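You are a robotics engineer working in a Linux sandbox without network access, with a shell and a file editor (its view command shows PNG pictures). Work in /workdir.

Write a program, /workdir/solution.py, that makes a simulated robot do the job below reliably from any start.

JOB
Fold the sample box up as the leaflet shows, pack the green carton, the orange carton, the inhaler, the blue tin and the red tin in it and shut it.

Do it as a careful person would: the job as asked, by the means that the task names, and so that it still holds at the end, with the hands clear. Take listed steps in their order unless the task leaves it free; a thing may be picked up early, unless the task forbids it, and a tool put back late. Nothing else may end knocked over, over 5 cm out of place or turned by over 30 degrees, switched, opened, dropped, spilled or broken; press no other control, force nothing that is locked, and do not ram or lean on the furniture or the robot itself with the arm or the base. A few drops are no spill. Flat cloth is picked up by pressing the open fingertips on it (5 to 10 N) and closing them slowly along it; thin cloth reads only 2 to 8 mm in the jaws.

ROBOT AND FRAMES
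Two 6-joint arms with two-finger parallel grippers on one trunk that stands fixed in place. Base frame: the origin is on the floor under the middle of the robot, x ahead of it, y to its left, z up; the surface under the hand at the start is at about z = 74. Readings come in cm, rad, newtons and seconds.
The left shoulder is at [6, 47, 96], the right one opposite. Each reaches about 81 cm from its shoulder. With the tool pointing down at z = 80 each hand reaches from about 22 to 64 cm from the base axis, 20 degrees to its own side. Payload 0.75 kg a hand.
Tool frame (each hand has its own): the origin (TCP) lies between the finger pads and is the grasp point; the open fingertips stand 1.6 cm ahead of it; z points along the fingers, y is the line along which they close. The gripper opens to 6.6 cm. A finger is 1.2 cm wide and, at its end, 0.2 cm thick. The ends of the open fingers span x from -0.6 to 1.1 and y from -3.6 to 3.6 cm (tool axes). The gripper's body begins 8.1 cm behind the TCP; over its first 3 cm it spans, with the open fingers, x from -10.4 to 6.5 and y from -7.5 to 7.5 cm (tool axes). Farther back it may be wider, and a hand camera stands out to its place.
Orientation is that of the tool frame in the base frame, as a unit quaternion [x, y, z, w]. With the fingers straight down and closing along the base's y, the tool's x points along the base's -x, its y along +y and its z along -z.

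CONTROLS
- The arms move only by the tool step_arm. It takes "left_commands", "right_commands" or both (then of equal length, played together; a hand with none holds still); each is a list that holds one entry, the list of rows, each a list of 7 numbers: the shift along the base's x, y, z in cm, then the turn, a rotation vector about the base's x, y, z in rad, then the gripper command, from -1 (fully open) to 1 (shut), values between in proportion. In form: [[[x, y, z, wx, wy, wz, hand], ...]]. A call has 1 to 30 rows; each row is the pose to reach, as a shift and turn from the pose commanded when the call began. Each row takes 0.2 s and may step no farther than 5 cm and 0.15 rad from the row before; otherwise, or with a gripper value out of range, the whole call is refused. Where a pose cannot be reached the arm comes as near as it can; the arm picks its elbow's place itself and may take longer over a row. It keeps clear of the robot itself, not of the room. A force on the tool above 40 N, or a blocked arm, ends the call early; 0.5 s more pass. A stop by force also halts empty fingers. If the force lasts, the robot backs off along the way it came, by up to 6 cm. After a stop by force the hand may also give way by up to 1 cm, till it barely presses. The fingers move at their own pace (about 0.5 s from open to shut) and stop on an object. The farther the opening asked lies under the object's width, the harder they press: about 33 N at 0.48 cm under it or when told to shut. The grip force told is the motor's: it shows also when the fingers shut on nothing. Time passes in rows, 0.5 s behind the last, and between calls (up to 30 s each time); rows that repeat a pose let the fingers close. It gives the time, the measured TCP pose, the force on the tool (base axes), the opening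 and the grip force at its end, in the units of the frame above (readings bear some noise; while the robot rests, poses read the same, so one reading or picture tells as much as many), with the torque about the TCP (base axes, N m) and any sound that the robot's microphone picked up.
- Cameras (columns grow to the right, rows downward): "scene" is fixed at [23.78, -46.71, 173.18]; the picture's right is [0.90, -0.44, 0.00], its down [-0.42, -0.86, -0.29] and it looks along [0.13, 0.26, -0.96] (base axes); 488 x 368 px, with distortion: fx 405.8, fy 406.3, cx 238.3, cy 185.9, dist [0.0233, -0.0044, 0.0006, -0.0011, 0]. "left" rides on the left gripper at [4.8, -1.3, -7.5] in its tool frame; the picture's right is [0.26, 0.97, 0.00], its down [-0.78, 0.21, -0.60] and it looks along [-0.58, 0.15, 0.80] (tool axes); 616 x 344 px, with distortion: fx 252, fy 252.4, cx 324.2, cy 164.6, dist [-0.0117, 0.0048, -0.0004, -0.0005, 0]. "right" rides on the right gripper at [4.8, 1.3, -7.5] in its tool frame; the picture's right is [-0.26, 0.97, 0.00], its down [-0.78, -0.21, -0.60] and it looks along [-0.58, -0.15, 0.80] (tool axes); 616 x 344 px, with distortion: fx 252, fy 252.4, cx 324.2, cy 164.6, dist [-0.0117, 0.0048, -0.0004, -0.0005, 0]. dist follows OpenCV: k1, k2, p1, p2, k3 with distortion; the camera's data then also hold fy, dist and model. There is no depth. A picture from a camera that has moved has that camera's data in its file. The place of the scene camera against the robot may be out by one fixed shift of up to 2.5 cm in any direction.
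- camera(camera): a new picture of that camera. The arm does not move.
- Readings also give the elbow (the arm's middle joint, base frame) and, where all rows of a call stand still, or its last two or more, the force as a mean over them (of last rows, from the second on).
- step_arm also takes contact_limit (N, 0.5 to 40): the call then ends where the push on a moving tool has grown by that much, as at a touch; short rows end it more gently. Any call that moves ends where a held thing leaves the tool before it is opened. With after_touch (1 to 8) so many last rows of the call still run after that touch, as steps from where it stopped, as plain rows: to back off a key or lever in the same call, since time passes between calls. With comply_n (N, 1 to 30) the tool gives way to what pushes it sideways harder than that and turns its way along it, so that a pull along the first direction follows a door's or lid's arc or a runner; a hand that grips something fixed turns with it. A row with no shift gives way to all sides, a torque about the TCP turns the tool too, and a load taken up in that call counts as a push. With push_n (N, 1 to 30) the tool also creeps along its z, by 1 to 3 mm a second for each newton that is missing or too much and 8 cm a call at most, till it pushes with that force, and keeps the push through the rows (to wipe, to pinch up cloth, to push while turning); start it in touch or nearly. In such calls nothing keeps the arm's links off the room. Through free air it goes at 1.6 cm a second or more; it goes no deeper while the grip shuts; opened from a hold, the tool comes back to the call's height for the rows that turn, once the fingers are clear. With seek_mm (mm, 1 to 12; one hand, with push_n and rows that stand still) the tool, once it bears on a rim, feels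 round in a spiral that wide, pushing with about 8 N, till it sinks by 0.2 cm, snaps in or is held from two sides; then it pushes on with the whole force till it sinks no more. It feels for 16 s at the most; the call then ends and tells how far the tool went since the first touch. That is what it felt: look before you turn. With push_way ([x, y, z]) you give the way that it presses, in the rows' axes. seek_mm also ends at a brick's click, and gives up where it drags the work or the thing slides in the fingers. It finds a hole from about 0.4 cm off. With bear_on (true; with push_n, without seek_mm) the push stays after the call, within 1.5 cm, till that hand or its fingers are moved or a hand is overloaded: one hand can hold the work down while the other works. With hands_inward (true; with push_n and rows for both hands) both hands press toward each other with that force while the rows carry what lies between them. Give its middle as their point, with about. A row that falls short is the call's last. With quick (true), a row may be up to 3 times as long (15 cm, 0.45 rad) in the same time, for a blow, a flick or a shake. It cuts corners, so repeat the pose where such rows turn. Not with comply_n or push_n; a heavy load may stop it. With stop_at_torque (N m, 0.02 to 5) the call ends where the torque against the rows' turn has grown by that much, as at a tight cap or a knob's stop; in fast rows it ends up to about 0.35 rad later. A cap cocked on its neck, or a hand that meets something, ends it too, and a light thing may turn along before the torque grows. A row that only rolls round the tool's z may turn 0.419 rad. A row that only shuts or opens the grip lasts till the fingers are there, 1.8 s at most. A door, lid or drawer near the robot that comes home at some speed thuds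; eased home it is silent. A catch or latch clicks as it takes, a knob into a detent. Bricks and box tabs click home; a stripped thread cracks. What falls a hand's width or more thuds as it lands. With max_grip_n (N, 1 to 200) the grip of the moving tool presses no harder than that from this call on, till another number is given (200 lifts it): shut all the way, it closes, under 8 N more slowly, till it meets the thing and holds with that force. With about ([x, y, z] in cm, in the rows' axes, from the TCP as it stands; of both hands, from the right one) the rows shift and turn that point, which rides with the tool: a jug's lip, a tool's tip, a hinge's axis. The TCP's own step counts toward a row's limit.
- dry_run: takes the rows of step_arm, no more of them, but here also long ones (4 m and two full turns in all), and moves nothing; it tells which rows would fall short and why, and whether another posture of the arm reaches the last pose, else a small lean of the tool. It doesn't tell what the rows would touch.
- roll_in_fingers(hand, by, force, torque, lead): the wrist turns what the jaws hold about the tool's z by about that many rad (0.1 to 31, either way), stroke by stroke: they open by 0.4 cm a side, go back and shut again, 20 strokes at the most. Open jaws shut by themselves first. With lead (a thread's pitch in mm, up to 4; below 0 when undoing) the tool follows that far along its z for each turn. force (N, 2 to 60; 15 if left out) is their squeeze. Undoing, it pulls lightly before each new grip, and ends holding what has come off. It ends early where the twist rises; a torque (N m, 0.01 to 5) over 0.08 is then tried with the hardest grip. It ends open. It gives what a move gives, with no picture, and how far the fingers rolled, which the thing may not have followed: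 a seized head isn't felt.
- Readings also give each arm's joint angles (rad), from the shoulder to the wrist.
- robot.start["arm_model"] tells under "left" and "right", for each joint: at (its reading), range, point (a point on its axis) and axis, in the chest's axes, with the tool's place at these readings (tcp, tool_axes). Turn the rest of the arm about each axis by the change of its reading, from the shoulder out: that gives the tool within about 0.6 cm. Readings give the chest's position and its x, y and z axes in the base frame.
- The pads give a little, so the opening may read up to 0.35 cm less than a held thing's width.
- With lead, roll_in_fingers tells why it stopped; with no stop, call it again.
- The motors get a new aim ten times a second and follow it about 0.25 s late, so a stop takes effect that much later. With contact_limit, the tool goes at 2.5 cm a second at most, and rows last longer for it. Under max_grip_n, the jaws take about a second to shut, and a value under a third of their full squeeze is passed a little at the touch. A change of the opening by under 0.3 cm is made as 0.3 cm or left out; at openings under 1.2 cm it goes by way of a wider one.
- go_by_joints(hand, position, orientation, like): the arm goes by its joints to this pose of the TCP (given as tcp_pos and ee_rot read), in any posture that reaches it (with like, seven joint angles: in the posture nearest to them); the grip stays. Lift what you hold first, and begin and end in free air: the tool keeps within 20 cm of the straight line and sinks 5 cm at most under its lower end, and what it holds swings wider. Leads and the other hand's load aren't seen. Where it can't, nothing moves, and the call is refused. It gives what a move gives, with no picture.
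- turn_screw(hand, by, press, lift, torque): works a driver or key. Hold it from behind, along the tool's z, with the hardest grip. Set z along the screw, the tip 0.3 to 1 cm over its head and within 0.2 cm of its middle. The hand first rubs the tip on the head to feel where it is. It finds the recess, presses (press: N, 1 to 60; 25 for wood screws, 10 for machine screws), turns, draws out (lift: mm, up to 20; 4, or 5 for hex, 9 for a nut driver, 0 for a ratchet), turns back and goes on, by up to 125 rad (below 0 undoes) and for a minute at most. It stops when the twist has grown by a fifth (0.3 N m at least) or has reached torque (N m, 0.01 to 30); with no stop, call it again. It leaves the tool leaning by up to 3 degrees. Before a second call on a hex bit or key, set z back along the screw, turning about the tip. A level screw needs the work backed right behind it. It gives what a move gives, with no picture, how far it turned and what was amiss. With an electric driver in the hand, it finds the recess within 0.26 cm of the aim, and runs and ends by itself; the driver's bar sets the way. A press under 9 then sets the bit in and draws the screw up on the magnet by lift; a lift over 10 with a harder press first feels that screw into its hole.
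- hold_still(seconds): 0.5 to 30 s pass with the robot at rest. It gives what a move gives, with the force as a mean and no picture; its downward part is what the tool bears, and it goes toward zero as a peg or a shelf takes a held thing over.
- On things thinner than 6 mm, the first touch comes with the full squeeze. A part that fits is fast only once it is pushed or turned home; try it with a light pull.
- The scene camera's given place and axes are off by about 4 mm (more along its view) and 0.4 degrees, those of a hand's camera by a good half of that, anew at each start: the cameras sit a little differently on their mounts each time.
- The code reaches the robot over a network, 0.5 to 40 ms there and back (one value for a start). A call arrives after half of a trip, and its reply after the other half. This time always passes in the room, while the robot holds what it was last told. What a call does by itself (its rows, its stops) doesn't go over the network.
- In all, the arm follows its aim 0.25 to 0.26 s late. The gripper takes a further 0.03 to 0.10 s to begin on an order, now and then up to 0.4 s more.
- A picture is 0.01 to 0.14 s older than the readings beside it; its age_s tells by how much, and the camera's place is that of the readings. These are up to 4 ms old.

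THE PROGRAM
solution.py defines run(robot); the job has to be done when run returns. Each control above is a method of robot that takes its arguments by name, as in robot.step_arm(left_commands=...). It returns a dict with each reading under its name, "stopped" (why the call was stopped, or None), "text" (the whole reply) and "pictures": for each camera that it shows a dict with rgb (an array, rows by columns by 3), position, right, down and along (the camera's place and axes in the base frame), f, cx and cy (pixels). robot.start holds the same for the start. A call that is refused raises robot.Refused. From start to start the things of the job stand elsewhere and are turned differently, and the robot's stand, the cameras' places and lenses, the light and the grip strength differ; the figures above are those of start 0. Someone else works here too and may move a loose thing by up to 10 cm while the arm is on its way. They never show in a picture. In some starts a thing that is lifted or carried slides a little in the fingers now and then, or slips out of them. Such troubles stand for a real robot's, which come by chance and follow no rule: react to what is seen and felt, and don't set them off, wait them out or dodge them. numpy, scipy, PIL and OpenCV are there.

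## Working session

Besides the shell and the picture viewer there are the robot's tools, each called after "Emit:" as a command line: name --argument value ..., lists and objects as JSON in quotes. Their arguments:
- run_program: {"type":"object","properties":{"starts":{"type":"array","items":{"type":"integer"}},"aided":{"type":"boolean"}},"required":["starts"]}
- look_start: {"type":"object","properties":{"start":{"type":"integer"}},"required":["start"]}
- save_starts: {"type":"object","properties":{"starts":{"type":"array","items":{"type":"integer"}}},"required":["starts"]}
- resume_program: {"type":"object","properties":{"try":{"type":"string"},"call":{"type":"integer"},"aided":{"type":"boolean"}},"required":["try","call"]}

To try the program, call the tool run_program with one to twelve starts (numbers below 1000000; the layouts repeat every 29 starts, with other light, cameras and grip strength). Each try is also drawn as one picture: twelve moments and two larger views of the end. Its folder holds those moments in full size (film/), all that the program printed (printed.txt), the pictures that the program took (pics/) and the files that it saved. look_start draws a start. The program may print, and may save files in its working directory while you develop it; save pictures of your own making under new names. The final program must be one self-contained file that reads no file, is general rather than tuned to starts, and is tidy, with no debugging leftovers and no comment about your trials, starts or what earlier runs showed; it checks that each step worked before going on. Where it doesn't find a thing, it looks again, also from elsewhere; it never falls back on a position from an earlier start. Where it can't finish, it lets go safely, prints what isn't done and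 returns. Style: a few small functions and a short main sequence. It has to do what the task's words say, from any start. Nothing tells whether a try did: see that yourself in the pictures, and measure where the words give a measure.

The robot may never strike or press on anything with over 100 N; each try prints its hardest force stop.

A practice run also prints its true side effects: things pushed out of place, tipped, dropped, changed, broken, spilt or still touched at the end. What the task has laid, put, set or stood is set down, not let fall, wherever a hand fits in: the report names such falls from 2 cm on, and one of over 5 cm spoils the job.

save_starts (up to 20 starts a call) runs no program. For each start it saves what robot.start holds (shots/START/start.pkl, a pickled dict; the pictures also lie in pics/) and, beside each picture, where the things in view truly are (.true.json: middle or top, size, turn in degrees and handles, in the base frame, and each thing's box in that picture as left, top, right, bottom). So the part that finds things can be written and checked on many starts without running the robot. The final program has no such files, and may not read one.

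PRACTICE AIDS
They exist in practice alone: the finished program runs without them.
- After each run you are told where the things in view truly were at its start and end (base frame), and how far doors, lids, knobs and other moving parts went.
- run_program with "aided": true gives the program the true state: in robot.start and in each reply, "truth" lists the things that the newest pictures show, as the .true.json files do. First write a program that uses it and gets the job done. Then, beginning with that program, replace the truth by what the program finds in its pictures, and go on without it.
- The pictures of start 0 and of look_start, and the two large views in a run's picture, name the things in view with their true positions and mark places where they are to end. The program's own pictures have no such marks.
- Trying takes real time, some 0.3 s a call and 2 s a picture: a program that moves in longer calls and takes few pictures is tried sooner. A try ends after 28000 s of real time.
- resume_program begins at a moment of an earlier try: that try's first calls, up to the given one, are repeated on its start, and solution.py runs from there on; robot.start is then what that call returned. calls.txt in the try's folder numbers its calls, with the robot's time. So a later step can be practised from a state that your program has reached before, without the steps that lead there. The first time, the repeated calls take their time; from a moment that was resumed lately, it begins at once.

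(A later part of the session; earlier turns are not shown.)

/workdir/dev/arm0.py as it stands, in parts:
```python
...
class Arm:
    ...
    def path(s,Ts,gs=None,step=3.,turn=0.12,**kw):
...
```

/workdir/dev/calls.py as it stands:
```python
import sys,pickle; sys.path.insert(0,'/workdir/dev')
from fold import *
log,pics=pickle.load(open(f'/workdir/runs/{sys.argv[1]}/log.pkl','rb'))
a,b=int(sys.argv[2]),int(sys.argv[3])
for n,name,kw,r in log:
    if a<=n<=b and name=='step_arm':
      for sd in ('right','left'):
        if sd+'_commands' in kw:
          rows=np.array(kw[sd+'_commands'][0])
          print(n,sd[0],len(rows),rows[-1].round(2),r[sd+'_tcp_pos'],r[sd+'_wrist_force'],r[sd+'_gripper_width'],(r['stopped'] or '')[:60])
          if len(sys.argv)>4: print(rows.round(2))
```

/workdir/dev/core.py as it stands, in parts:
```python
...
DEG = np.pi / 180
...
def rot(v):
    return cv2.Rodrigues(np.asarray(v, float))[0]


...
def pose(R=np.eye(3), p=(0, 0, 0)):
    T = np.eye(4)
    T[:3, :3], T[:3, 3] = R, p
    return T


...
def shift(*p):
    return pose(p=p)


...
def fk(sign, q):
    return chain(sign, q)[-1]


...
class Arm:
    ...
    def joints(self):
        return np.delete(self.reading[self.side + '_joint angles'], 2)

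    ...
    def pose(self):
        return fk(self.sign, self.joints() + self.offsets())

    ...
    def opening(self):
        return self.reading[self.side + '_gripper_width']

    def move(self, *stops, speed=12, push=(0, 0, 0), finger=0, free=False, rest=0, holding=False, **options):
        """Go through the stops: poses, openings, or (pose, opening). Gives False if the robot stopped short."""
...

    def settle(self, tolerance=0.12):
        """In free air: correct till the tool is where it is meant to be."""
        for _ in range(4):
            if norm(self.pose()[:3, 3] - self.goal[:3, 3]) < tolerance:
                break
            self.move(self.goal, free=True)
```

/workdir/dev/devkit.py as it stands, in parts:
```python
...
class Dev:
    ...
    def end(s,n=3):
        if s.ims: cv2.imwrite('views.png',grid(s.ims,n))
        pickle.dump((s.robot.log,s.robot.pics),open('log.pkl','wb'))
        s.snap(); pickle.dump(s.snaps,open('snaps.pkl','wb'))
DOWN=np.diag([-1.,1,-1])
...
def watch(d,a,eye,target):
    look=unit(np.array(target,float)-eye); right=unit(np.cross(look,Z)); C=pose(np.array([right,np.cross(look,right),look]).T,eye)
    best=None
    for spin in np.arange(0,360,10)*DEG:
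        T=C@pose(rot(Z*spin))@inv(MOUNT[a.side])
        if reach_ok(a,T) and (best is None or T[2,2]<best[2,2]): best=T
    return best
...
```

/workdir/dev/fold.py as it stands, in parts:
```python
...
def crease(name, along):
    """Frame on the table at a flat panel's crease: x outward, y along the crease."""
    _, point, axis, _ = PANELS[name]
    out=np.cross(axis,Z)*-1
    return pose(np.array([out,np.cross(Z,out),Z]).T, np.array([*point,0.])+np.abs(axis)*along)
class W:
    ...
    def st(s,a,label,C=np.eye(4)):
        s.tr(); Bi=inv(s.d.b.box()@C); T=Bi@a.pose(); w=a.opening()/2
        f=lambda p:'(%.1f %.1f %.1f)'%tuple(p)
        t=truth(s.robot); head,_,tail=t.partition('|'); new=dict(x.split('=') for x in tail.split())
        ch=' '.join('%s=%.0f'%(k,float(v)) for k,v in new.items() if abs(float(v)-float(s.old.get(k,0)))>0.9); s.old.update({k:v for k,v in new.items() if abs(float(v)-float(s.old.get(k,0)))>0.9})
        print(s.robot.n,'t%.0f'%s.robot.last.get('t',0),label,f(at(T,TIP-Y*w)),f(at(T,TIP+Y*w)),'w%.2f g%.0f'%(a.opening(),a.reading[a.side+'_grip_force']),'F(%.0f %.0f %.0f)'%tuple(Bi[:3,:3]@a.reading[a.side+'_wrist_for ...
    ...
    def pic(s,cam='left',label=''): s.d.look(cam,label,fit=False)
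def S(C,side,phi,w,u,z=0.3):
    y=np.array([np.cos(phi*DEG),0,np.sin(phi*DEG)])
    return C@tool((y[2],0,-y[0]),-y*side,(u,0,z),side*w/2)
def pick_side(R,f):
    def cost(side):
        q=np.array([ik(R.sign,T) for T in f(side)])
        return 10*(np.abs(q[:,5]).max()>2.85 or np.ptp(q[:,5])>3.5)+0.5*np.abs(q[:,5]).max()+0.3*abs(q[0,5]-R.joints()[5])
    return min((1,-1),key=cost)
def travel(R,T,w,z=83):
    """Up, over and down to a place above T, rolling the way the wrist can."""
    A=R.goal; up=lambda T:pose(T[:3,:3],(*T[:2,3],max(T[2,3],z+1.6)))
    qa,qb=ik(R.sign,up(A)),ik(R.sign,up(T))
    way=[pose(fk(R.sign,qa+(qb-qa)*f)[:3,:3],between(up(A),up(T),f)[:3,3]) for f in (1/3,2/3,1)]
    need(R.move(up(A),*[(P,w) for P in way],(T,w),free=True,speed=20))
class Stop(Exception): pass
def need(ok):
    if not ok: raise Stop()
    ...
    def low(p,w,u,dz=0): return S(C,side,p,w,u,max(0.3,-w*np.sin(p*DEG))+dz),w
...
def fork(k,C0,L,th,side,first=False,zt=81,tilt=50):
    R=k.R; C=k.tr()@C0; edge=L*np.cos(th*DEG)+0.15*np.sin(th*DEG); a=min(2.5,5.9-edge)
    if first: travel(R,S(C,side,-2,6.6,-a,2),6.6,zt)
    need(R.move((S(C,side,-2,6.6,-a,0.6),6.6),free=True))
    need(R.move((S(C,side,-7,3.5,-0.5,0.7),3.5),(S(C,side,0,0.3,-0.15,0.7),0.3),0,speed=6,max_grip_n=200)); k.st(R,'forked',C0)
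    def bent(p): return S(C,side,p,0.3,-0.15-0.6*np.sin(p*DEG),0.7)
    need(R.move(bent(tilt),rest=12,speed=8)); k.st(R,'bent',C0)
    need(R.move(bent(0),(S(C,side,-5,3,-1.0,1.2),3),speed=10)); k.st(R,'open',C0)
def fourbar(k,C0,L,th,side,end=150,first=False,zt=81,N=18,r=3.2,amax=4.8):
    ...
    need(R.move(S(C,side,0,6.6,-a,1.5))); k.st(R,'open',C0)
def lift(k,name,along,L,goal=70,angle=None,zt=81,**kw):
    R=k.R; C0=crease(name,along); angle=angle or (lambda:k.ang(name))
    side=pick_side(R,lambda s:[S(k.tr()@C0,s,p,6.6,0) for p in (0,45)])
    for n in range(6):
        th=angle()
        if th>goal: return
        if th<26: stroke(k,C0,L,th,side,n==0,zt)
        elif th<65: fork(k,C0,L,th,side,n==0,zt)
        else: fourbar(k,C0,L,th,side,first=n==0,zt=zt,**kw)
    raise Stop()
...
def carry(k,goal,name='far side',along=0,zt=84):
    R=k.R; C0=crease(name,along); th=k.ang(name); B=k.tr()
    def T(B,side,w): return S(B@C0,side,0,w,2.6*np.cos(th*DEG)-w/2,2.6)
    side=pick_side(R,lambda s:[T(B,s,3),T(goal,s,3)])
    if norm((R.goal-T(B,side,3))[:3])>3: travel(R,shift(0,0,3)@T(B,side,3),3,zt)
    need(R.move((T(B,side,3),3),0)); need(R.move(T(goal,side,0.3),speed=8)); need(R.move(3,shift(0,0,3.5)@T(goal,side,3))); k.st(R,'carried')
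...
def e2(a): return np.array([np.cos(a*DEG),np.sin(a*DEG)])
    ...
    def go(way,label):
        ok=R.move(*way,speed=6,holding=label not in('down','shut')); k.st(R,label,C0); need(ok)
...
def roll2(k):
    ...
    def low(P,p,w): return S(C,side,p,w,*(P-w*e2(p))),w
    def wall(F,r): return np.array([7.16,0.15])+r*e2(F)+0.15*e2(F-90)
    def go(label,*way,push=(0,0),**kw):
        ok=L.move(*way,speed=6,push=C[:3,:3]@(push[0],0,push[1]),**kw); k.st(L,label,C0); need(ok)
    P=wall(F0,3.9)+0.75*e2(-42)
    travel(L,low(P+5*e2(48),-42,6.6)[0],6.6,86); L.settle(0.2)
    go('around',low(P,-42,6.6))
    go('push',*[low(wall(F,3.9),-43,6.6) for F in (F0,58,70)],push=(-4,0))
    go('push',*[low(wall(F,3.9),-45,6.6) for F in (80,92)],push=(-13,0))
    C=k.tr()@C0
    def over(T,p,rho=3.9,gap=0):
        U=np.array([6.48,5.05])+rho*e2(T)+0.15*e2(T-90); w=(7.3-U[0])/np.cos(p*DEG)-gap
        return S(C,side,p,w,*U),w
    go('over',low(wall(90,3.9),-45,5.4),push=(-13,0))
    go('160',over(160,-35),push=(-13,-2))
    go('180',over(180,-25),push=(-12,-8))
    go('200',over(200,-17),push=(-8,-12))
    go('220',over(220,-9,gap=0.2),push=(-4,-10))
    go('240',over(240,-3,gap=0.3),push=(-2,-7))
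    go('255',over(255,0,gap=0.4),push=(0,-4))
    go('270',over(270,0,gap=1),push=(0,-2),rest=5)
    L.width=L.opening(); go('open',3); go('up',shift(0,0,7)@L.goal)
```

Emit:
resume_program --try "055_start5" --call 259 --aided true

```text
start 5: the program ran to its end; ended at 408 s after 19 calls; force stops 1, the hardest at 40 N; side effects: ws box is still touched; ws box inner is still touched; picture: runs/057_start5/film.png
truly, at the start (base frame, cm): sample box middle [37.1, -15.0, 74.1], turned -174.0 degrees; green carton middle [53.1, 24.6, 75.8], turned -61.0 degrees; sample box inside top [37.1, -15.2, 74.3], turned -174.0 degrees; orange carton middle [47.3, 21.4, 75.8], turned -61.0 degrees; inhaler middle [41.5, 17.7, 75.8], turned -61.0 degrees; blue tin middle [33.6, 18.1, 75.8], turned -61.0 degrees; red tin middle [37.1, 11.6, 75.8], turned -61.0 degrees; sample box front wall middle [36.0, -5.5, 74.1], turned to -0.0 degrees (shut 90.0, open 0.0); sample box wall top middle [35.7, -2.7, 74.1], turned to -0.0 degrees (shut 90.0, open 0.0); sample box inner wall middle [35.4, 0.0, 74.1], turned to 0.0 degrees (shut 90.0, open 0.0); sample box right front ear middle [24.5, -6.6, 74.1], turned to -0.0 degrees (shut 90.0, open 0.0); sample box right side middle [25.5, -16.3, 74.1], turned to 0.0 degrees (shut 90.0, open 0.0); sample box left front ear middle [47.5, -4.1, 74.1], turned to -0.0 degrees (shut 90.0, open 0.0); sample box left side middle [48.6, -13.8, 74.1], turned to 0.0 degrees (shut 90.0, open 0.0); sample box back wall middle [38.2, -24.6, 74.1], turned to -0.0 degrees (shut 90.0, open 0.0); sample box right back ear middle [26.6, -25.8, 74.1], turned to 0.0 degrees (shut 90.0, open 0.0)
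truly, at the end (base frame, cm): sample box middle [29.7, -6.8, 74.1], turned 180.0 degrees; green carton middle [53.1, 24.6, 75.8], turned -61.0 degrees; sample box inside top [29.7, -6.9, 74.3], turned 180.0 degrees; orange carton middle [47.3, 21.4, 75.8], turned -61.0 degrees; inhaler middle [41.5, 17.7, 75.8], turned -61.0 degrees; blue tin middle [33.6, 18.1, 75.8], turned -61.0 degrees; red tin middle [37.1, 11.6, 75.8], turned -61.0 degrees; sample box inner wall middle [29.7, -2.6, 78.6], turned to 9.2 degrees (shut 90.0, open 0.0); sample box wall top middle [29.7, 0.1, 79.0], turned to 92.0 degrees (shut 90.0, open 0.0); sample box front wall middle [29.7, 0.4, 76.6], turned to 88.8 degrees (shut 90.0, open 0.0); sample box back wall middle [29.7, -16.4, 74.2], turned to 0.2 degrees (shut 90.0, open 0.0); sample box right back ear middle [23.1, -14.8, 76.5], turned to 64.1 degrees (shut 90.0, open 0.0); sample box left front ear middle [36.0, 0.1, 76.6], turned to 89.5 degrees (shut 90.0, open 0.0); sample box left back ear middle [36.3, -14.6, 76.6], turned to 69.7 degrees (shut 90.0, open 0.0); sample box right side middle [20.6, -6.7, 76.6], turned to 91.6 degrees (shut 90.0, open 0.0); sample box left side middle [38.9, -6.8, 76.6], turned to 89.3 degrees (shut 90.0, open 0.0)
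truly, parts that move: sample box front wall turns from 90 (shut) to 0 (open) degrees: -0 at the start, -0.6 to 93.4 on the way, 88.8 at the end; sample box wall top turns from 90 (shut) to 0 (open) degrees: -0 at the start, -0 to 141.4 on the way, 92 at the end; sample box inner wall turns from 90 (shut) to 0 (open) degrees: 0 at the start, 0 to 16 on the way, 9.2 at the end; sample box right front ear turns from 90 (shut) to 0 (open) degrees: -0 at the start, -0 to 111.9 on the way, 105 at the end; sample box right side turns from 90 (shut) to 0 (open) degrees: 0 at the start, 0 to 91.6 on the way, 91.6 at the end; sample box left front ear turns from 90 (shut) to 0 (open) degrees: -0 at the start, -0 to 109.8 on the way, 89.5 at the end; sample box left side turns from 90 (shut) to 0 (open) degrees: 0 at the start, 0 to 89.7 on the way, 89.3 at the end; sample box back wall turns from 90 (shut) to 0 (open) degrees: -0 at the start, -0.1 to 0.2 on the way, 0.2 at the end
```

```bash
cd /workdir; cut -c1-170 runs/057_start5/log.txt; python dev/calls.py 057_start5 276 280
```

```text
resumed at 259
264 t384 carried (10.9 -0.0 6.2) (7.9 -0.0 6.2) w2.99 g0 F(1 -0 -6) [29.6, -6.9, 74.2] 0  front=44 top=64 inner=4 FS=83 FFE=80 FBE=70 NFE=77
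268 t393 pinned (-1.5 -3.0 0.7) (1.5 -3.0 0.7) w2.99 g0 F(2 4 17) [29.7, -6.7, 74.1] 0  NS=81 NBE=68
270 t399 around (5.8 0.0 6.7) (10.7 0.0 2.3) w6.60 g0 F(6 4 3) [29.7, -6.7, 74.1] 0  
271 t400 push (3.9 -0.1 8.4) (8.7 -0.0 3.8) w6.60 g0 F(2 -2 -9) [29.7, -6.7, 74.1] 0  front=70 FFE=85 NS=78 NFE=84
272 t401 push (2.1 -0.2 10.1) (6.7 -0.2 5.3) w6.60 g0 F(8 3 -2) [29.7, -6.7, 74.1] 0  front=92 top=61 FFE=104 NS=80 NFE=107
273 t403 over (2.4 -0.2 9.9) (6.0 -0.3 5.9) w5.40 g0 F(-4 -3 -1) [29.7, -6.7, 74.1] 0  front=86 top=65 FFE=94 NFE=97
274 t404 160 (1.7 -0.2 9.2) (6.0 -0.2 5.9) w5.40 g0 F(8 5 4) [29.7, -6.7, 74.1] 0  front=82 top=73 FFE=90 NS=82 NFE=94
275 t405 180 (0.5 -0.3 8.1) (5.1 -0.3 5.6) w5.23 g0 F(7 5 20) [29.7, -6.7, 74.1] 0  front=91 top=71 inner=9 FFE=101 NS=84 NFE=106 NBE=67
276 t406 200 (0.9 -0.3 7.2) (5.3 -0.3 5.5) w4.69 g0 F(8 6 31) [29.7, -6.8, 74.1] 0  front=90 top=73 inner=10 FFE=99
277 t407 220 (1.7 -0.3 6.2) (5.2 -0.3 5.4) w3.58 g0 F(12 6 34) [29.7, -6.8, 74.1] 0  front=91 top=74 inner=12 FFE=101 NS=86 NFE=107 NBE=66
  ! 278 stopped in row 2 (left hand): the force on the tool passed its limit at 40 N (th []
278 t408 240 (2.8 -0.2 5.2) (5.3 -0.2 4.9) w2.51 g0 F(10 6 28) [29.7, -6.8, 74.1] 0  front=89 top=92 inner=9 FFE=90 NS=92 NFE=105 NBE=64
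STOP
276 l 3 [-0.43  0.82 -2.05  0.17  0.02 -0.   -0.44] [30.12, -3.05, 82.3] [-5.9, 8.1, 31.4] 4.69 
277 l 3 [ 0.06  0.18 -0.75  0.14  0.   -0.   -0.14] [30.09, -2.94, 81.78] [-6.0, 11.8, 33.6] 3.58 
278 l 2 [ 0.1   0.25 -0.4   0.1  -0.   -0.    0.21] [30.05, -2.48, 81.1] [-5.8, 10.0, 28.4] 2.51 stopped in row 2 (left hand): the force on the tool passed i
```

```bash
cd /workdir; python - <<'E'
s=open('dev/core.py').read()
s=s.replace("""    def settle(self, tolerance=0.12):""","""    def follow(self, *stops, tolerance=0.15, tries=3, **options):
        \"\"\"Move against a load, leaning into it by as much as the tool trails.\"\"\"
        for _ in range(tries):
            if not self.move(*stops, **options):
                return False
            miss, stops = fk(self.sign, self.joints())[:3, 3] - fk(self.sign, self.wanted)[:3, 3], (self.goal,)
            if norm(miss) < tolerance:
                break
            self.aim = shift(*miss * min(0.7, 0.4 / norm(miss))) @ self.aim
        return True

    def settle(self, tolerance=0.12):""")
open('dev/core.py','w').write(s)
s=open('dev/fold.py').read()
a=s.index("    def go(label,*way,push=(0,0),**kw):")
s=s[:a]+'''    def go(label,*way,push=(0,0),**kw):
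        ok=L.follow(*way,speed=6,push=C[:3,:3]@(push[0],0,push[1]),**kw); k.st(L,label,C0); need(ok)
    r=3.6; P=wall(F0,r)+0.75*e2(-42)
    travel(L,low(P+5*e2(48),-42,6.6)[0],6.6,86); L.settle(0.2)
    go('around',low(P,-42,6.6))
    go('push',*[low(wall(F,r),-43,6.6) for F in (F0,58,70)])
    go('push',*[low(wall(F,r),-45,6.6) for F in (80,90)])
    def over(T,p,rho=3.9,gap=0):
        U=np.array([6.48,5.05])+rho*e2(T)+0.15*e2(T-90); w=(7.3-U[0])/np.cos(p*DEG)-gap
        return S(C,side,p,w,*U),w
    go('over',low(wall(90,r),-47,6.0),low(wall(90,r),-47,5.6))
    go('160',over(160,-36))
    go('175',over(175,-27))
    go('190',over(190,-20))
    go('205',over(205,-14))
    go('220',over(220,-9,gap=0.2))
    go('240',over(240,-3,gap=0.3))
    go('255',over(255,0,gap=0.4))
    go('270',over(270,0,gap=1),rest=5,tries=1)
    L.width=L.opening(); go('open',3,tries=1); go('up',shift(0,0,7)@L.goal)
'''
open('dev/fold.py','w').write(s)
E
cat > solution.py <<'E'
import sys; sys.path.insert(0,'/workdir/dev')
from fold import *
def run(robot):
    k=W(robot,'057_start5')
    try:
        roll2(k)
        k.pic('left'); k.pic('scene')
    except Stop: print('STOP')
    finally: k.d.end()
E
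python dev/mock.py 057_start5 268 | tail -5
```

```text
mock ok; calls 297 t 423
```

Emit:
resume_program --try "057_start5" --call 268 --aided true

```text
start 5: the program ran to its end; ended at 431 s after 37 calls; force stops 0; side effects: ws box is still touched; picture: runs/058_start5/film.png
truly, at the start (base frame, cm): sample box middle [37.1, -15.0, 74.1], turned -174.0 degrees; green carton middle [53.1, 24.6, 75.8], turned -61.0 degrees; sample box inside top [37.1, -15.2, 74.3], turned -174.0 degrees; orange carton middle [47.3, 21.4, 75.8], turned -61.0 degrees; inhaler middle [41.5, 17.7, 75.8], turned -61.0 degrees; blue tin middle [33.6, 18.1, 75.8], turned -61.0 degrees; red tin middle [37.1, 11.6, 75.8], turned -61.0 degrees; sample box front wall middle [36.0, -5.5, 74.1], turned to -0.0 degrees (shut 90.0, open 0.0); sample box wall top middle [35.7, -2.7, 74.1], turned to -0.0 degrees (shut 90.0, open 0.0); sample box inner wall middle [35.4, 0.0, 74.1], turned to 0.0 degrees (shut 90.0, open 0.0); sample box right front ear middle [24.5, -6.6, 74.1], turned to -0.0 degrees (shut 90.0, open 0.0); sample box right side middle [25.5, -16.3, 74.1], turned to 0.0 degrees (shut 90.0, open 0.0); sample box left front ear middle [47.5, -4.1, 74.1], turned to -0.0 degrees (shut 90.0, open 0.0); sample box left side middle [48.6, -13.8, 74.1], turned to 0.0 degrees (shut 90.0, open 0.0); sample box back wall middle [38.2, -24.6, 74.1], turned to -0.0 degrees (shut 90.0, open 0.0); sample box right back ear middle [26.6, -25.8, 74.1], turned to 0.0 degrees (shut 90.0, open 0.0)
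truly, at the end (base frame, cm): sample box middle [29.7, -6.9, 74.1], turned 180.0 degrees; green carton middle [53.1, 24.6, 75.8], turned -61.0 degrees; sample box inside top [29.7, -7.0, 74.3], turned 180.0 degrees; orange carton middle [47.3, 21.4, 75.8], turned -61.0 degrees; inhaler middle [41.5, 17.7, 75.8], turned -61.0 degrees; blue tin middle [33.6, 18.1, 75.8], turned -61.0 degrees; sample box inner wall middle [29.8, 0.6, 79.3], turned to 34.3 degrees (shut 90.0, open 0.0); sample box back wall middle [29.7, -16.5, 74.2], turned to 0.2 degrees (shut 90.0, open 0.0); sample box wall top middle [29.8, 3.1, 78.3], turned to 76.2 degrees (shut 90.0, open 0.0); sample box right back ear middle [22.8, -14.8, 76.8], turned to 65.0 degrees (shut 90.0, open 0.0); sample box left back ear middle [36.4, -14.7, 76.8], turned to 69.6 degrees (shut 90.0, open 0.0); sample box front wall middle [29.8, 1.8, 76.1], turned to 51.6 degrees (shut 90.0, open 0.0); sample box right side middle [20.4, -6.8, 76.6], turned to 85.6 degrees (shut 90.0, open 0.0); sample box left side middle [39.1, -6.9, 76.6], turned to 85.6 degrees (shut 90.0, open 0.0); sample box lid middle [29.6, -25.6, 74.2], turned to -0.2 degrees (shut 90.0, open 0.0); sample box right lid wing middle [19.0, -25.8, 74.2], turned to 1.2 degrees (shut 90.0, open 0.0)
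truly, parts that move: sample box front wall turns from 90 (shut) to 0 (open) degrees: -0 at the start, -0 to 91.8 on the way, 51.6 at the end; sample box wall top turns from 90 (shut) to 0 (open) degrees: -0 at the start, -0 to 97.1 on the way, 76.2 at the end; sample box inner wall turns from 90 (shut) to 0 (open) degrees: 0 at the start, 0 to 67.9 on the way, 34.3 at the end; sample box right front ear turns from 90 (shut) to 0 (open) degrees: -0 at the start, -0 to 104.9 on the way, 83.8 at the end; sample box right side turns from 90 (shut) to 0 (open) degrees: 0 at the start, 0 to 90 on the way, 85.6 at the end; sample box left front ear turns from 90 (shut) to 0 (open) degrees: -0 at the start, -0 to 105.4 on the way, 83.8 at the end; sample box left side turns from 90 (shut) to 0 (open) degrees: 0 at the start, 0 to 90 on the way, 85.6 at the end; sample box back wall turns from 90 (shut) to 0 (open) degrees: -0 at the start, -0.1 to 0.2 on the way, 0.2 at the end
```

```bash
cd /workdir; cut -c1-170 runs/058_start5/log.txt
```

```text
resumed at 268
270 t399 around (5.6 0.0 6.4) (10.5 0.1 2.0) w6.60 g0 F(6 3 5) [29.7, -6.7, 74.1] 0  front=43 top=64 inner=4 FS=83 FFE=80 FBE=70 NS=81 NFE=77
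273 t402 push (3.8 -0.3 7.8) (8.7 -0.2 3.4) w6.60 g0 F(4 -1 -3) [29.7, -6.7, 74.1] 0  front=66 FS=80 FFE=84 NS=78 NFE=83
275 t404 push (2.7 -0.2 8.4) (7.4 -0.1 3.8) w6.60 g0 F(10 2 4) [29.7, -6.7, 74.1] 0  front=86 FFE=98 NFE=101
277 t406 over (3.4 0.1 7.9) (7.3 0.1 3.7) w5.66 g0 F(1 -1 3) [29.7, -6.7, 74.1] 0  front=88 top=61 FS=82 NS=80
280 t409 160 (2.8 0.1 6.7) (7.2 0.1 3.5) w5.43 g2 F(9 5 8) [29.7, -6.8, 74.1] 0  front=91 top=64 inner=6 FS=84 FFE=100 NS=82 NFE=103
283 t411 175 (2.4 0.0 5.9) (7.1 -0.0 3.4) w5.40 g0 F(3 -0 8) [29.7, -6.8, 74.1] 0  inner=17 FFE=105 NS=84 NFE=105
286 t414 190 (2.4 -0.0 4.9) (7.2 -0.1 3.0) w5.11 g2 F(3 3 18) [29.7, -6.8, 74.1] 0  top=56 inner=41 FS=85 FFE=103 NS=85 NFE=104
289 t417 205 (3.6 0.2 2.4) (7.9 0.2 1.3) w4.45 g1 F(3 2 -0) [29.7, -6.8, 74.1] 0  front=87 top=79 inner=57 FS=88 FFE=89 NS=88 NFE=89
292 t420 220 (3.6 0.1 2.5) (7.3 0.1 1.9) w3.74 g1 F(10 5 1) [29.7, -6.8, 74.1] 0  top=86 inner=49
295 t422 240 (4.7 -0.1 1.7) (7.2 -0.1 1.6) w2.47 g4 F(15 7 6) [29.7, -6.8, 74.1] 0  front=89 top=97 inner=58 FS=90 NS=90
298 t425 255 (5.1 -0.2 1.6) (7.2 -0.2 1.6) w2.13 g26 F(1 -3 14) [29.7, -6.8, 74.1] 0  top=96 inner=64
299 t427 270 (5.2 -0.2 1.6) (7.2 -0.2 1.6) w2.05 g24 F(-8 -7 4) [29.7, -6.8, 74.1] 0  top=93 inner=68
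300 t428 open (4.6 0.3 1.3) (7.6 0.4 1.3) w3.07 g1 F(-7 -5 2) [29.7, -6.8, 74.1] 0  top=97 inner=58
303 t431 up (5.0 0.2 8.2) (8.1 0.2 8.2) w3.06 g0 F(2 1 -5) [29.7, -6.9, 74.1] 0  front=52 top=76 inner=34 FS=86 FFE=84 NS=86 NFE=84
```

```bash
cd /workdir; cat > solution.py <<'E'
import sys; sys.path.insert(0,'/workdir/dev')
from fold import *
def run(robot):
    k=W(robot,'058_start5')
    try:
        L=k.L; C0=shift(0,-7.16,0)@crease('front',0); C=k.tr()@C0
        side=pick_side(L,lambda s:[S(C,s,p,6.6,0) for p in (-45,0)])
        def H(p,w,z,wc=None): return S(C,side,p,w,7.3-w*np.cos(p*DEG),z),(w if wc is None else wc)
        def go(label,*way,tries=2,**kw):
            ok=L.follow(*way,speed=6,tries=tries,**kw); k.st(L,label,C0); need(ok)
        go('a',H(-4,3.9,1.4)); go('b',H(0,3.6,0.65)); go('c',H(0,2.6,0.6))
        go('shut',H(0,1.9,0.6,0),tries=1,rest=8,max_grip_n=200)
        for i in range(3):
            w=L.opening()
            if w<1.15: break
            go('shear',H(-12,w-0.2,0.85,0),tries=1,rest=3)
            w=L.opening()
            go('back',H(0,w-0.1,0.65,0),tries=1,rest=3)
        L.width=L.opening(); go('open',3.2,tries=1); go('up',shift(0,0,7)@L.goal)
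        k.pic('left'); k.pic('scene')
    except Stop: print('STOP')
    finally: k.d.end()
E
python dev/mock.py 058_start5 292 | tail -5
```

```text
mock ok; calls 303 t 430
```

Emit:
resume_program --try "058_start5" --call 292 --aided true

```text
start 5: the program ran to its end; ended at 441 s after 17 calls; force stops 0; side effects: ws box is still touched; picture: runs/059_start5/film.png
truly, at the start (base frame, cm): sample box middle [37.1, -15.0, 74.1], turned -174.0 degrees; green carton middle [53.1, 24.6, 75.8], turned -61.0 degrees; sample box inside top [37.1, -15.2, 74.3], turned -174.0 degrees; orange carton middle [47.3, 21.4, 75.8], turned -61.0 degrees; inhaler middle [41.5, 17.7, 75.8], turned -61.0 degrees; blue tin middle [33.6, 18.1, 75.8], turned -61.0 degrees; red tin middle [37.1, 11.6, 75.8], turned -61.0 degrees; sample box front wall middle [36.0, -5.5, 74.1], turned to -0.0 degrees (shut 90.0, open 0.0); sample box wall top middle [35.7, -2.7, 74.1], turned to -0.0 degrees (shut 90.0, open 0.0); sample box inner wall middle [35.4, 0.0, 74.1], turned to 0.0 degrees (shut 90.0, open 0.0); sample box right front ear middle [24.5, -6.6, 74.1], turned to -0.0 degrees (shut 90.0, open 0.0); sample box right side middle [25.5, -16.3, 74.1], turned to 0.0 degrees (shut 90.0, open 0.0); sample box left front ear middle [47.5, -4.1, 74.1], turned to -0.0 degrees (shut 90.0, open 0.0); sample box left side middle [48.6, -13.8, 74.1], turned to 0.0 degrees (shut 90.0, open 0.0); sample box back wall middle [38.2, -24.6, 74.1], turned to -0.0 degrees (shut 90.0, open 0.0); sample box right back ear middle [26.6, -25.8, 74.1], turned to 0.0 degrees (shut 90.0, open 0.0)
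truly, at the end (base frame, cm): sample box middle [29.7, -6.9, 74.1], turned 180.0 degrees; green carton middle [53.1, 24.6, 75.8], turned -61.0 degrees; sample box inside top [29.7, -7.1, 74.3], turned 180.0 degrees; orange carton middle [47.3, 21.4, 75.8], turned -61.0 degrees; inhaler middle [41.5, 17.7, 75.8], turned -61.0 degrees; blue tin middle [33.6, 18.1, 75.8], turned -61.0 degrees; sample box wall top middle [29.8, 0.0, 79.2], turned to 70.1 degrees (shut 90.0, open 0.0); sample box back wall middle [29.6, -16.5, 74.2], turned to 0.2 degrees (shut 90.0, open 0.0); sample box inner wall middle [29.8, -0.5, 76.9], turned to 106.1 degrees (shut 90.0, open 0.0); sample box front wall middle [29.8, 0.3, 76.6], turned to 89.6 degrees (shut 90.0, open 0.0); sample box right back ear middle [23.0, -14.8, 76.6], turned to 65.0 degrees (shut 90.0, open 0.0); sample box left back ear middle [36.2, -14.7, 76.6], turned to 69.6 degrees (shut 90.0, open 0.0); sample box right side middle [20.5, -6.8, 76.6], turned to 89.0 degrees (shut 90.0, open 0.0); sample box left side middle [38.9, -7.0, 76.6], turned to 89.5 degrees (shut 90.0, open 0.0); sample box lid middle [29.6, -25.6, 74.2], turned to -0.2 degrees (shut 90.0, open 0.0); sample box right lid wing middle [19.0, -25.8, 74.2], turned to 1.2 degrees (shut 90.0, open 0.0)
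truly, parts that move: sample box front wall turns from 90 (shut) to 0 (open) degrees: -0 at the start, -0 to 91.8 on the way, 89.6 at the end; sample box wall top turns from 90 (shut) to 0 (open) degrees: -0 at the start, -0 to 97.1 on the way, 70.1 at the end; sample box inner wall turns from 90 (shut) to 0 (open) degrees: 0 at the start, 0 to 106.2 on the way, 106.1 at the end; sample box right front ear turns from 90 (shut) to 0 (open) degrees: -0 at the start, -0 to 104.9 on the way, 89.6 at the end; sample box right side turns from 90 (shut) to 0 (open) degrees: 0 at the start, 0 to 90 on the way, 89 at the end; sample box left front ear turns from 90 (shut) to 0 (open) degrees: -0 at the start, -0 to 105.4 on the way, 89.6 at the end; sample box left side turns from 90 (shut) to 0 (open) degrees: 0 at the start, 0 to 89.5 on the way, 89.5 at the end; sample box back wall turns from 90 (shut) to 0 (open) degrees: -0 at the start, -0 to 0.4 on the way, 0.2 at the end
```

```bash
cd /workdir; cut -c1-170 $(ls -d runs/* | tail -1)/log.txt
```

```text
resumed at 292
294 t421 a (3.6 -0.3 1.5) (7.3 -0.2 1.3) w3.74 g1 F(10 4 3) [29.7, -6.8, 74.1] 0  front=88 top=90 inner=52 FFE=90 FBE=70 NS=89 NFE=90 NBE=65
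295 t423 b (3.8 -0.1 0.6) (7.3 -0.1 0.6) w3.48 g1 F(10 4 3) [29.7, -6.8, 74.1] 0  top=94 inner=54
  ! 296 stopped in row 2 (left hand): the held thing left the tool; the commanded pose i []
  ! 297 stopped in row 2 (left hand): the held thing left the tool; the commanded pose i []
299 t428 c (4.7 -0.1 0.9) (7.3 -0.1 0.9) w2.56 g3 F(0 1 -8) [29.7, -6.8, 74.1] 0  top=97 inner=62
300 t432 shut (5.3 -0.1 1.0) (7.3 -0.1 1.0) w1.92 g22 F(-3 -1 -2) [29.7, -6.9, 74.2] 0  top=83 inner=83
301 t433 shear (5.7 -0.1 1.3) (7.2 -0.1 0.9) w1.59 g27 F(-8 -5 0) [29.7, -6.9, 74.1] 0  front=89 top=76 inner=93
302 t435 back (5.7 -0.1 1.1) (7.2 -0.1 1.0) w1.56 g27 F(14 6 5) [29.7, -6.9, 74.1] 0  
303 t436 shear (6.0 -0.2 1.1) (7.3 -0.2 0.8) w1.33 g26 F(-10 -7 -1) [29.7, -6.9, 74.1] -1  top=70 inner=106
304 t438 back (6.1 -0.2 0.9) (7.3 -0.2 0.9) w1.13 g21 F(14 7 9) [29.7, -6.9, 74.1] 0  
305 t439 open (5.0 0.3 0.4) (8.2 0.3 0.3) w3.22 g0 F(5 3 3) [29.7, -6.9, 74.1] 0  
307 t441 up (5.0 0.1 7.8) (8.2 0.1 7.7) w3.22 g0 F(-3 -2 -5) [29.7, -6.9, 74.1] 0  
```

```bash
cd /workdir; cat > solution.py <<'E'
import sys; sys.path.insert(0,'/workdir/dev')
from fold import *
def run(robot):
    k=W(robot,'059_start5')
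    try:
        L=k.L; C0=shift(0,-7.16,0)@crease('front',0); C=k.tr()@C0
        side=pick_side(L,lambda s:[S(C,s,p,6.6,0) for p in (-45,0)])
        def H(p,w,z,wc=None): return S(C,side,p,w,7.3-w*np.cos(p*DEG),z),(w if wc is None else wc)
        def go(label,*way,tries=2,**kw):
            ok=L.follow(*way,speed=6,tries=tries,**kw); k.st(L,label,C0); print({a:b for a,b in L.reading.items() if not a.startswith(('left','right','chest','truth','text','pictures'))}); need(ok)
        for i in range(3):
            w=L.opening()
            go('shear',H(-10,w-0.1,0.75,0),tries=1,rest=3)
            w=L.opening()
            go('back',H(2,w-0.1,0.55,0),tries=1,rest=3)
        L.width=L.opening(); go('open',3.2,tries=1); go('up',shift(0,0,7)@L.goal)
        k.pic('left'); k.pic('scene')
    except Stop: print('STOP')
    finally: k.d.end()
E
python dev/mock.py 059_start5 304 | tail -5
```

```text
mock ok; calls 315 t 450
```

Emit:
resume_program --try "059_start5" --call 304 --aided true

```text
start 5: the program ran to its end; ended at 450 s after 11 calls; force stops 0; side effects: ws box is still touched; picture: runs/060_start5/film.png
truly, at the start (base frame, cm): sample box middle [37.1, -15.0, 74.1], turned -174.0 degrees; green carton middle [53.1, 24.6, 75.8], turned -61.0 degrees; sample box inside top [37.1, -15.2, 74.3], turned -174.0 degrees; orange carton middle [47.3, 21.4, 75.8], turned -61.0 degrees; inhaler middle [41.5, 17.7, 75.8], turned -61.0 degrees; blue tin middle [33.6, 18.1, 75.8], turned -61.0 degrees; red tin middle [37.1, 11.6, 75.8], turned -61.0 degrees; sample box front wall middle [36.0, -5.5, 74.1], turned to -0.0 degrees (shut 90.0, open 0.0); sample box wall top middle [35.7, -2.7, 74.1], turned to -0.0 degrees (shut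 90.0, open 0.0); sample box inner wall middle [35.4, 0.0, 74.1], turned to 0.0 degrees (shut 90.0, open 0.0); sample box right front ear middle [24.5, -6.6, 74.1], turned to -0.0 degrees (shut 90.0, open 0.0); sample box right side middle [25.5, -16.3, 74.1], turned to 0.0 degrees (shut 90.0, open 0.0); sample box left front ear middle [47.5, -4.1, 74.1], turned to -0.0 degrees (shut 90.0, open 0.0); sample box left side middle [48.6, -13.8, 74.1], turned to 0.0 degrees (shut 90.0, open 0.0); sample box back wall middle [38.2, -24.6, 74.1], turned to -0.0 degrees (shut 90.0, open 0.0); sample box right back ear middle [26.6, -25.8, 74.1], turned to 0.0 degrees (shut 90.0, open 0.0)
truly, at the end (base frame, cm): sample box middle [29.6, -6.8, 74.1], turned 179.0 degrees; green carton middle [53.1, 24.6, 75.8], turned -61.0 degrees; sample box inside top [29.6, -7.0, 74.3], turned 179.0 degrees; orange carton middle [47.3, 21.4, 75.8], turned -61.0 degrees; inhaler middle [41.5, 17.7, 75.8], turned -61.0 degrees; blue tin middle [33.6, 18.1, 75.8], turned -61.0 degrees; sample box wall top middle [29.8, 0.1, 79.1], turned to 81.9 degrees (shut 90.0, open 0.0); sample box back wall middle [29.4, -16.4, 74.2], turned to 0.3 degrees (shut 90.0, open 0.0); sample box inner wall middle [29.8, -0.3, 76.7], turned to 97.2 degrees (shut 90.0, open 0.0); sample box right back ear middle [22.7, -14.6, 76.6], turned to 65.0 degrees (shut 90.0, open 0.0); sample box front wall middle [29.8, 0.4, 76.6], turned to 89.5 degrees (shut 90.0, open 0.0); sample box left back ear middle [36.0, -14.7, 76.6], turned to 69.6 degrees (shut 90.0, open 0.0); sample box right side middle [20.4, -6.6, 76.6], turned to 89.0 degrees (shut 90.0, open 0.0); sample box left side middle [38.8, -7.0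, 76.6], turned to 89.5 degrees (shut 90.0, open 0.0); sample box lid middle [29.2, -25.5, 74.2], turned to -0.3 degrees (shut 90.0, open 0.0); sample box right lid wing middle [18.6, -25.6, 74.2], turned to 1.2 degrees (shut 90.0, open 0.0)
truly, parts that move: sample box front wall turns from 90 (shut) to 0 (open) degrees: -0 at the start, -0 to 90.5 on the way, 89.5 at the end; sample box wall top turns from 90 (shut) to 0 (open) degrees: -0 at the start, -0 to 97.1 on the way, 81.9 at the end; sample box inner wall turns from 90 (shut) to 0 (open) degrees: 0 at the start, 0 to 108.4 on the way, 97.2 at the end; sample box right front ear turns from 90 (shut) to 0 (open) degrees: -0 at the start, -0 to -0 on the way, -0 at the end; sample box right side turns from 90 (shut) to 0 (open) degrees: 0 at the start, 0 to 90 on the way, 89 at the end; sample box left front ear turns from 90 (shut) to 0 (open) degrees: -0 at the start, -0 to -0 on the way, -0 at the end; sample box left side turns from 90 (shut) to 0 (open) degrees: 0 at the start, 0 to 90 on the way, 89.5 at the end; sample box back wall turns from 90 (shut) to 0 (open) degrees: -0 at the start, -0 to 1.5 on the way, 0.3 at the end
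```

```bash
cd /workdir; cut -c1-170 $(ls -d runs/* | tail -1)/log.txt
```

```text
resumed at 304
305 t439 shear (6.0 0.2 0.2) (7.2 0.2 0.0) w1.22 g27 F(-17 -8 -3) [29.6, -6.8, 74.1] 0  front=90 top=70 inner=108 FS=90 FBE=70 NS=89 NBE=65
{'stopped': None, 't': 439.1}
  ! 306  ['heard: click, click']
306 t441 back (6.4 0.1 0.2) (7.3 0.1 0.2) w0.86 g27 F(14 8 4) [29.4, -6.7, 74.1] 0  top=79 inner=101
{'stopped': None, 't': 440.6, 'heard': 'click, click'}
307 t442 shear (6.0 0.1 0.3) (7.2 0.1 0.1) w1.14 g27 F(-16 -8 -9) [29.4, -6.7, 74.1] 0  inner=100
{'stopped': None, 't': 442.1}
308 t444 back (6.4 0.2 0.3) (7.3 0.2 0.3) w0.83 g27 F(16 9 0) [29.6, -6.8, 74.2] -1  top=81
{'stopped': None, 't': 443.7}
309 t445 shear (6.1 0.2 0.4) (7.2 0.2 0.2) w1.13 g27 F(-18 -8 -12) [29.6, -6.8, 74.1] -1  inner=98
{'stopped': None, 't': 445.2}
310 t447 back (6.3 0.2 0.8) (7.2 0.2 0.8) w0.83 g27 F(14 9 -1) [29.7, -6.7, 74.3] -1 tilt 1  back=2
{'stopped': None, 't': 446.7}
311 t448 open (4.6 -0.7 1.3) (7.9 -0.7 1.3) w3.25 g0 F(11 6 1) [29.6, -6.8, 74.1] -1  inner=97 back=0
{'stopped': None, 't': 447.8}
313 t450 up (4.9 -0.7 8.3) (8.1 -0.7 8.4) w3.25 g0 F(-14 -7 -3) [29.6, -6.8, 74.1] -1  
{'stopped': None, 't': 450.2}
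```

```bash
cd /workdir; python - <<'E'
s=open('dev/fold.py').read()
s=s.replace("def lift(k,name,along,L,goal=70,angle=None,zt=81,**kw):","def lift(k,name,along,L,goal=70,angle=None,zt=81,tilt=50,**kw):")
s=s.replace("elif th<65: fork(k,C0,L,th,side,n==0,zt)\n        else: fourbar(k,C0,L,th,side,first=n==0,zt=zt,**kw)","elif th<65: fork(k,C0,L,th,side,n==0,zt,tilt)\n        else: fourbar(k,C0,L,th,side,first=n==0,zt=zt,**kw)")
s+='''
def unpin(k,a):
    a.move(shift(0,0,1.5)@a.pose()); a.move(shift(0,0,8)@a.goal,free=True)
def park(k,a):
    travel(a,pose(DOWN,(32,-32*a.sign,98)),6.6,90)
'''
open('dev/fold.py','w').write(s)
E
cat > solution.py <<'E'
import sys; sys.path.insert(0,'/workdir/dev')
from fold import *
def run(robot):
    k=W(robot,'060_start5')
    try:
        travel(k.L,watch(k.d,k.L,np.array([36,8,100.]),(38,-28,74)),6.6,92)
        unpin(k,k.R); k.pic()
        carry(k,pose(rot(Z*0*DEG),(37.8,-12,74))); k.pic()
        lift(k,'flap',0,3.99,goal=44,zt=82,tilt=10); k.pic()
        for n in ('far wing','near wing'):
            lift(k,n,-20.1,4.06,goal=90,zt=81,end=172,r=2.8,N=13); k.pic()
        k.pic('scene')
    except Stop: print('STOP')
    finally: k.d.end()
E
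python dev/mock.py 060_start5 313 | tail -5
```

```text
mock ok; calls 371 t 565
```

```bash
cd /workdir; ls; ls dev; cat solution.py; wc -l dev/*.py
```

```text
dev
m.png
pics
runs
s0.png
shots
solution.py
start0
stats.py
stats2.py
stats3.py
D.pkl
D2.pkl
__pycache__
arm0.py
calls.py
core.py
devkit.py
fold.py
kin.py
lay.py
mock.py
rect.py
t1.py
t10.py
t11.py
t12.py
t13.py
t14.py
t2.py
t3.py
t4.py
t5.py
t6.py
t7.py
t8.py
t9.py
top.py
track.py
import sys; sys.path.insert(0,'/workdir/dev')
from fold import *
def run(robot):
    k=W(robot,'060_start5')
    try:
        travel(k.L,watch(k.d,k.L,np.array([36,8,100.]),(38,-28,74)),6.6,92)
        unpin(k,k.R); k.pic()
        carry(k,pose(rot(Z*0*DEG),(37.8,-12,74))); k.pic()
        lift(k,'flap',0,3.99,goal=44,zt=82,tilt=10); k.pic()
        for n in ('far wing','near wing'):
            lift(k,n,-20.1,4.06,goal=90,zt=81,end=172,r=2.8,N=13); k.pic()
        k.pic('scene')
    except Stop: print('STOP')
    finally: k.d.end()
   34 dev/arm0.py
   11 dev/calls.py
  458 dev/core.py
  135 dev/devkit.py
  222 dev/fold.py
   43 dev/kin.py
   26 dev/lay.py
   33 dev/mock.py
   20 dev/rect.py
   15 dev/t1.py
    5 dev/t10.py
   25 dev/t11.py
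    9 dev/t12.py
   12 dev/t13.py
   23 dev/t14.py
   32 dev/t2.py
    8 dev/t3.py
   29 dev/t4.py
   22 dev/t5.py
   12 dev/t6.py
   19 dev/t7.py
   11 dev/t8.py
   39 dev/t9.py
   17 dev/top.py
  139 dev/track.py
 1399 total
```

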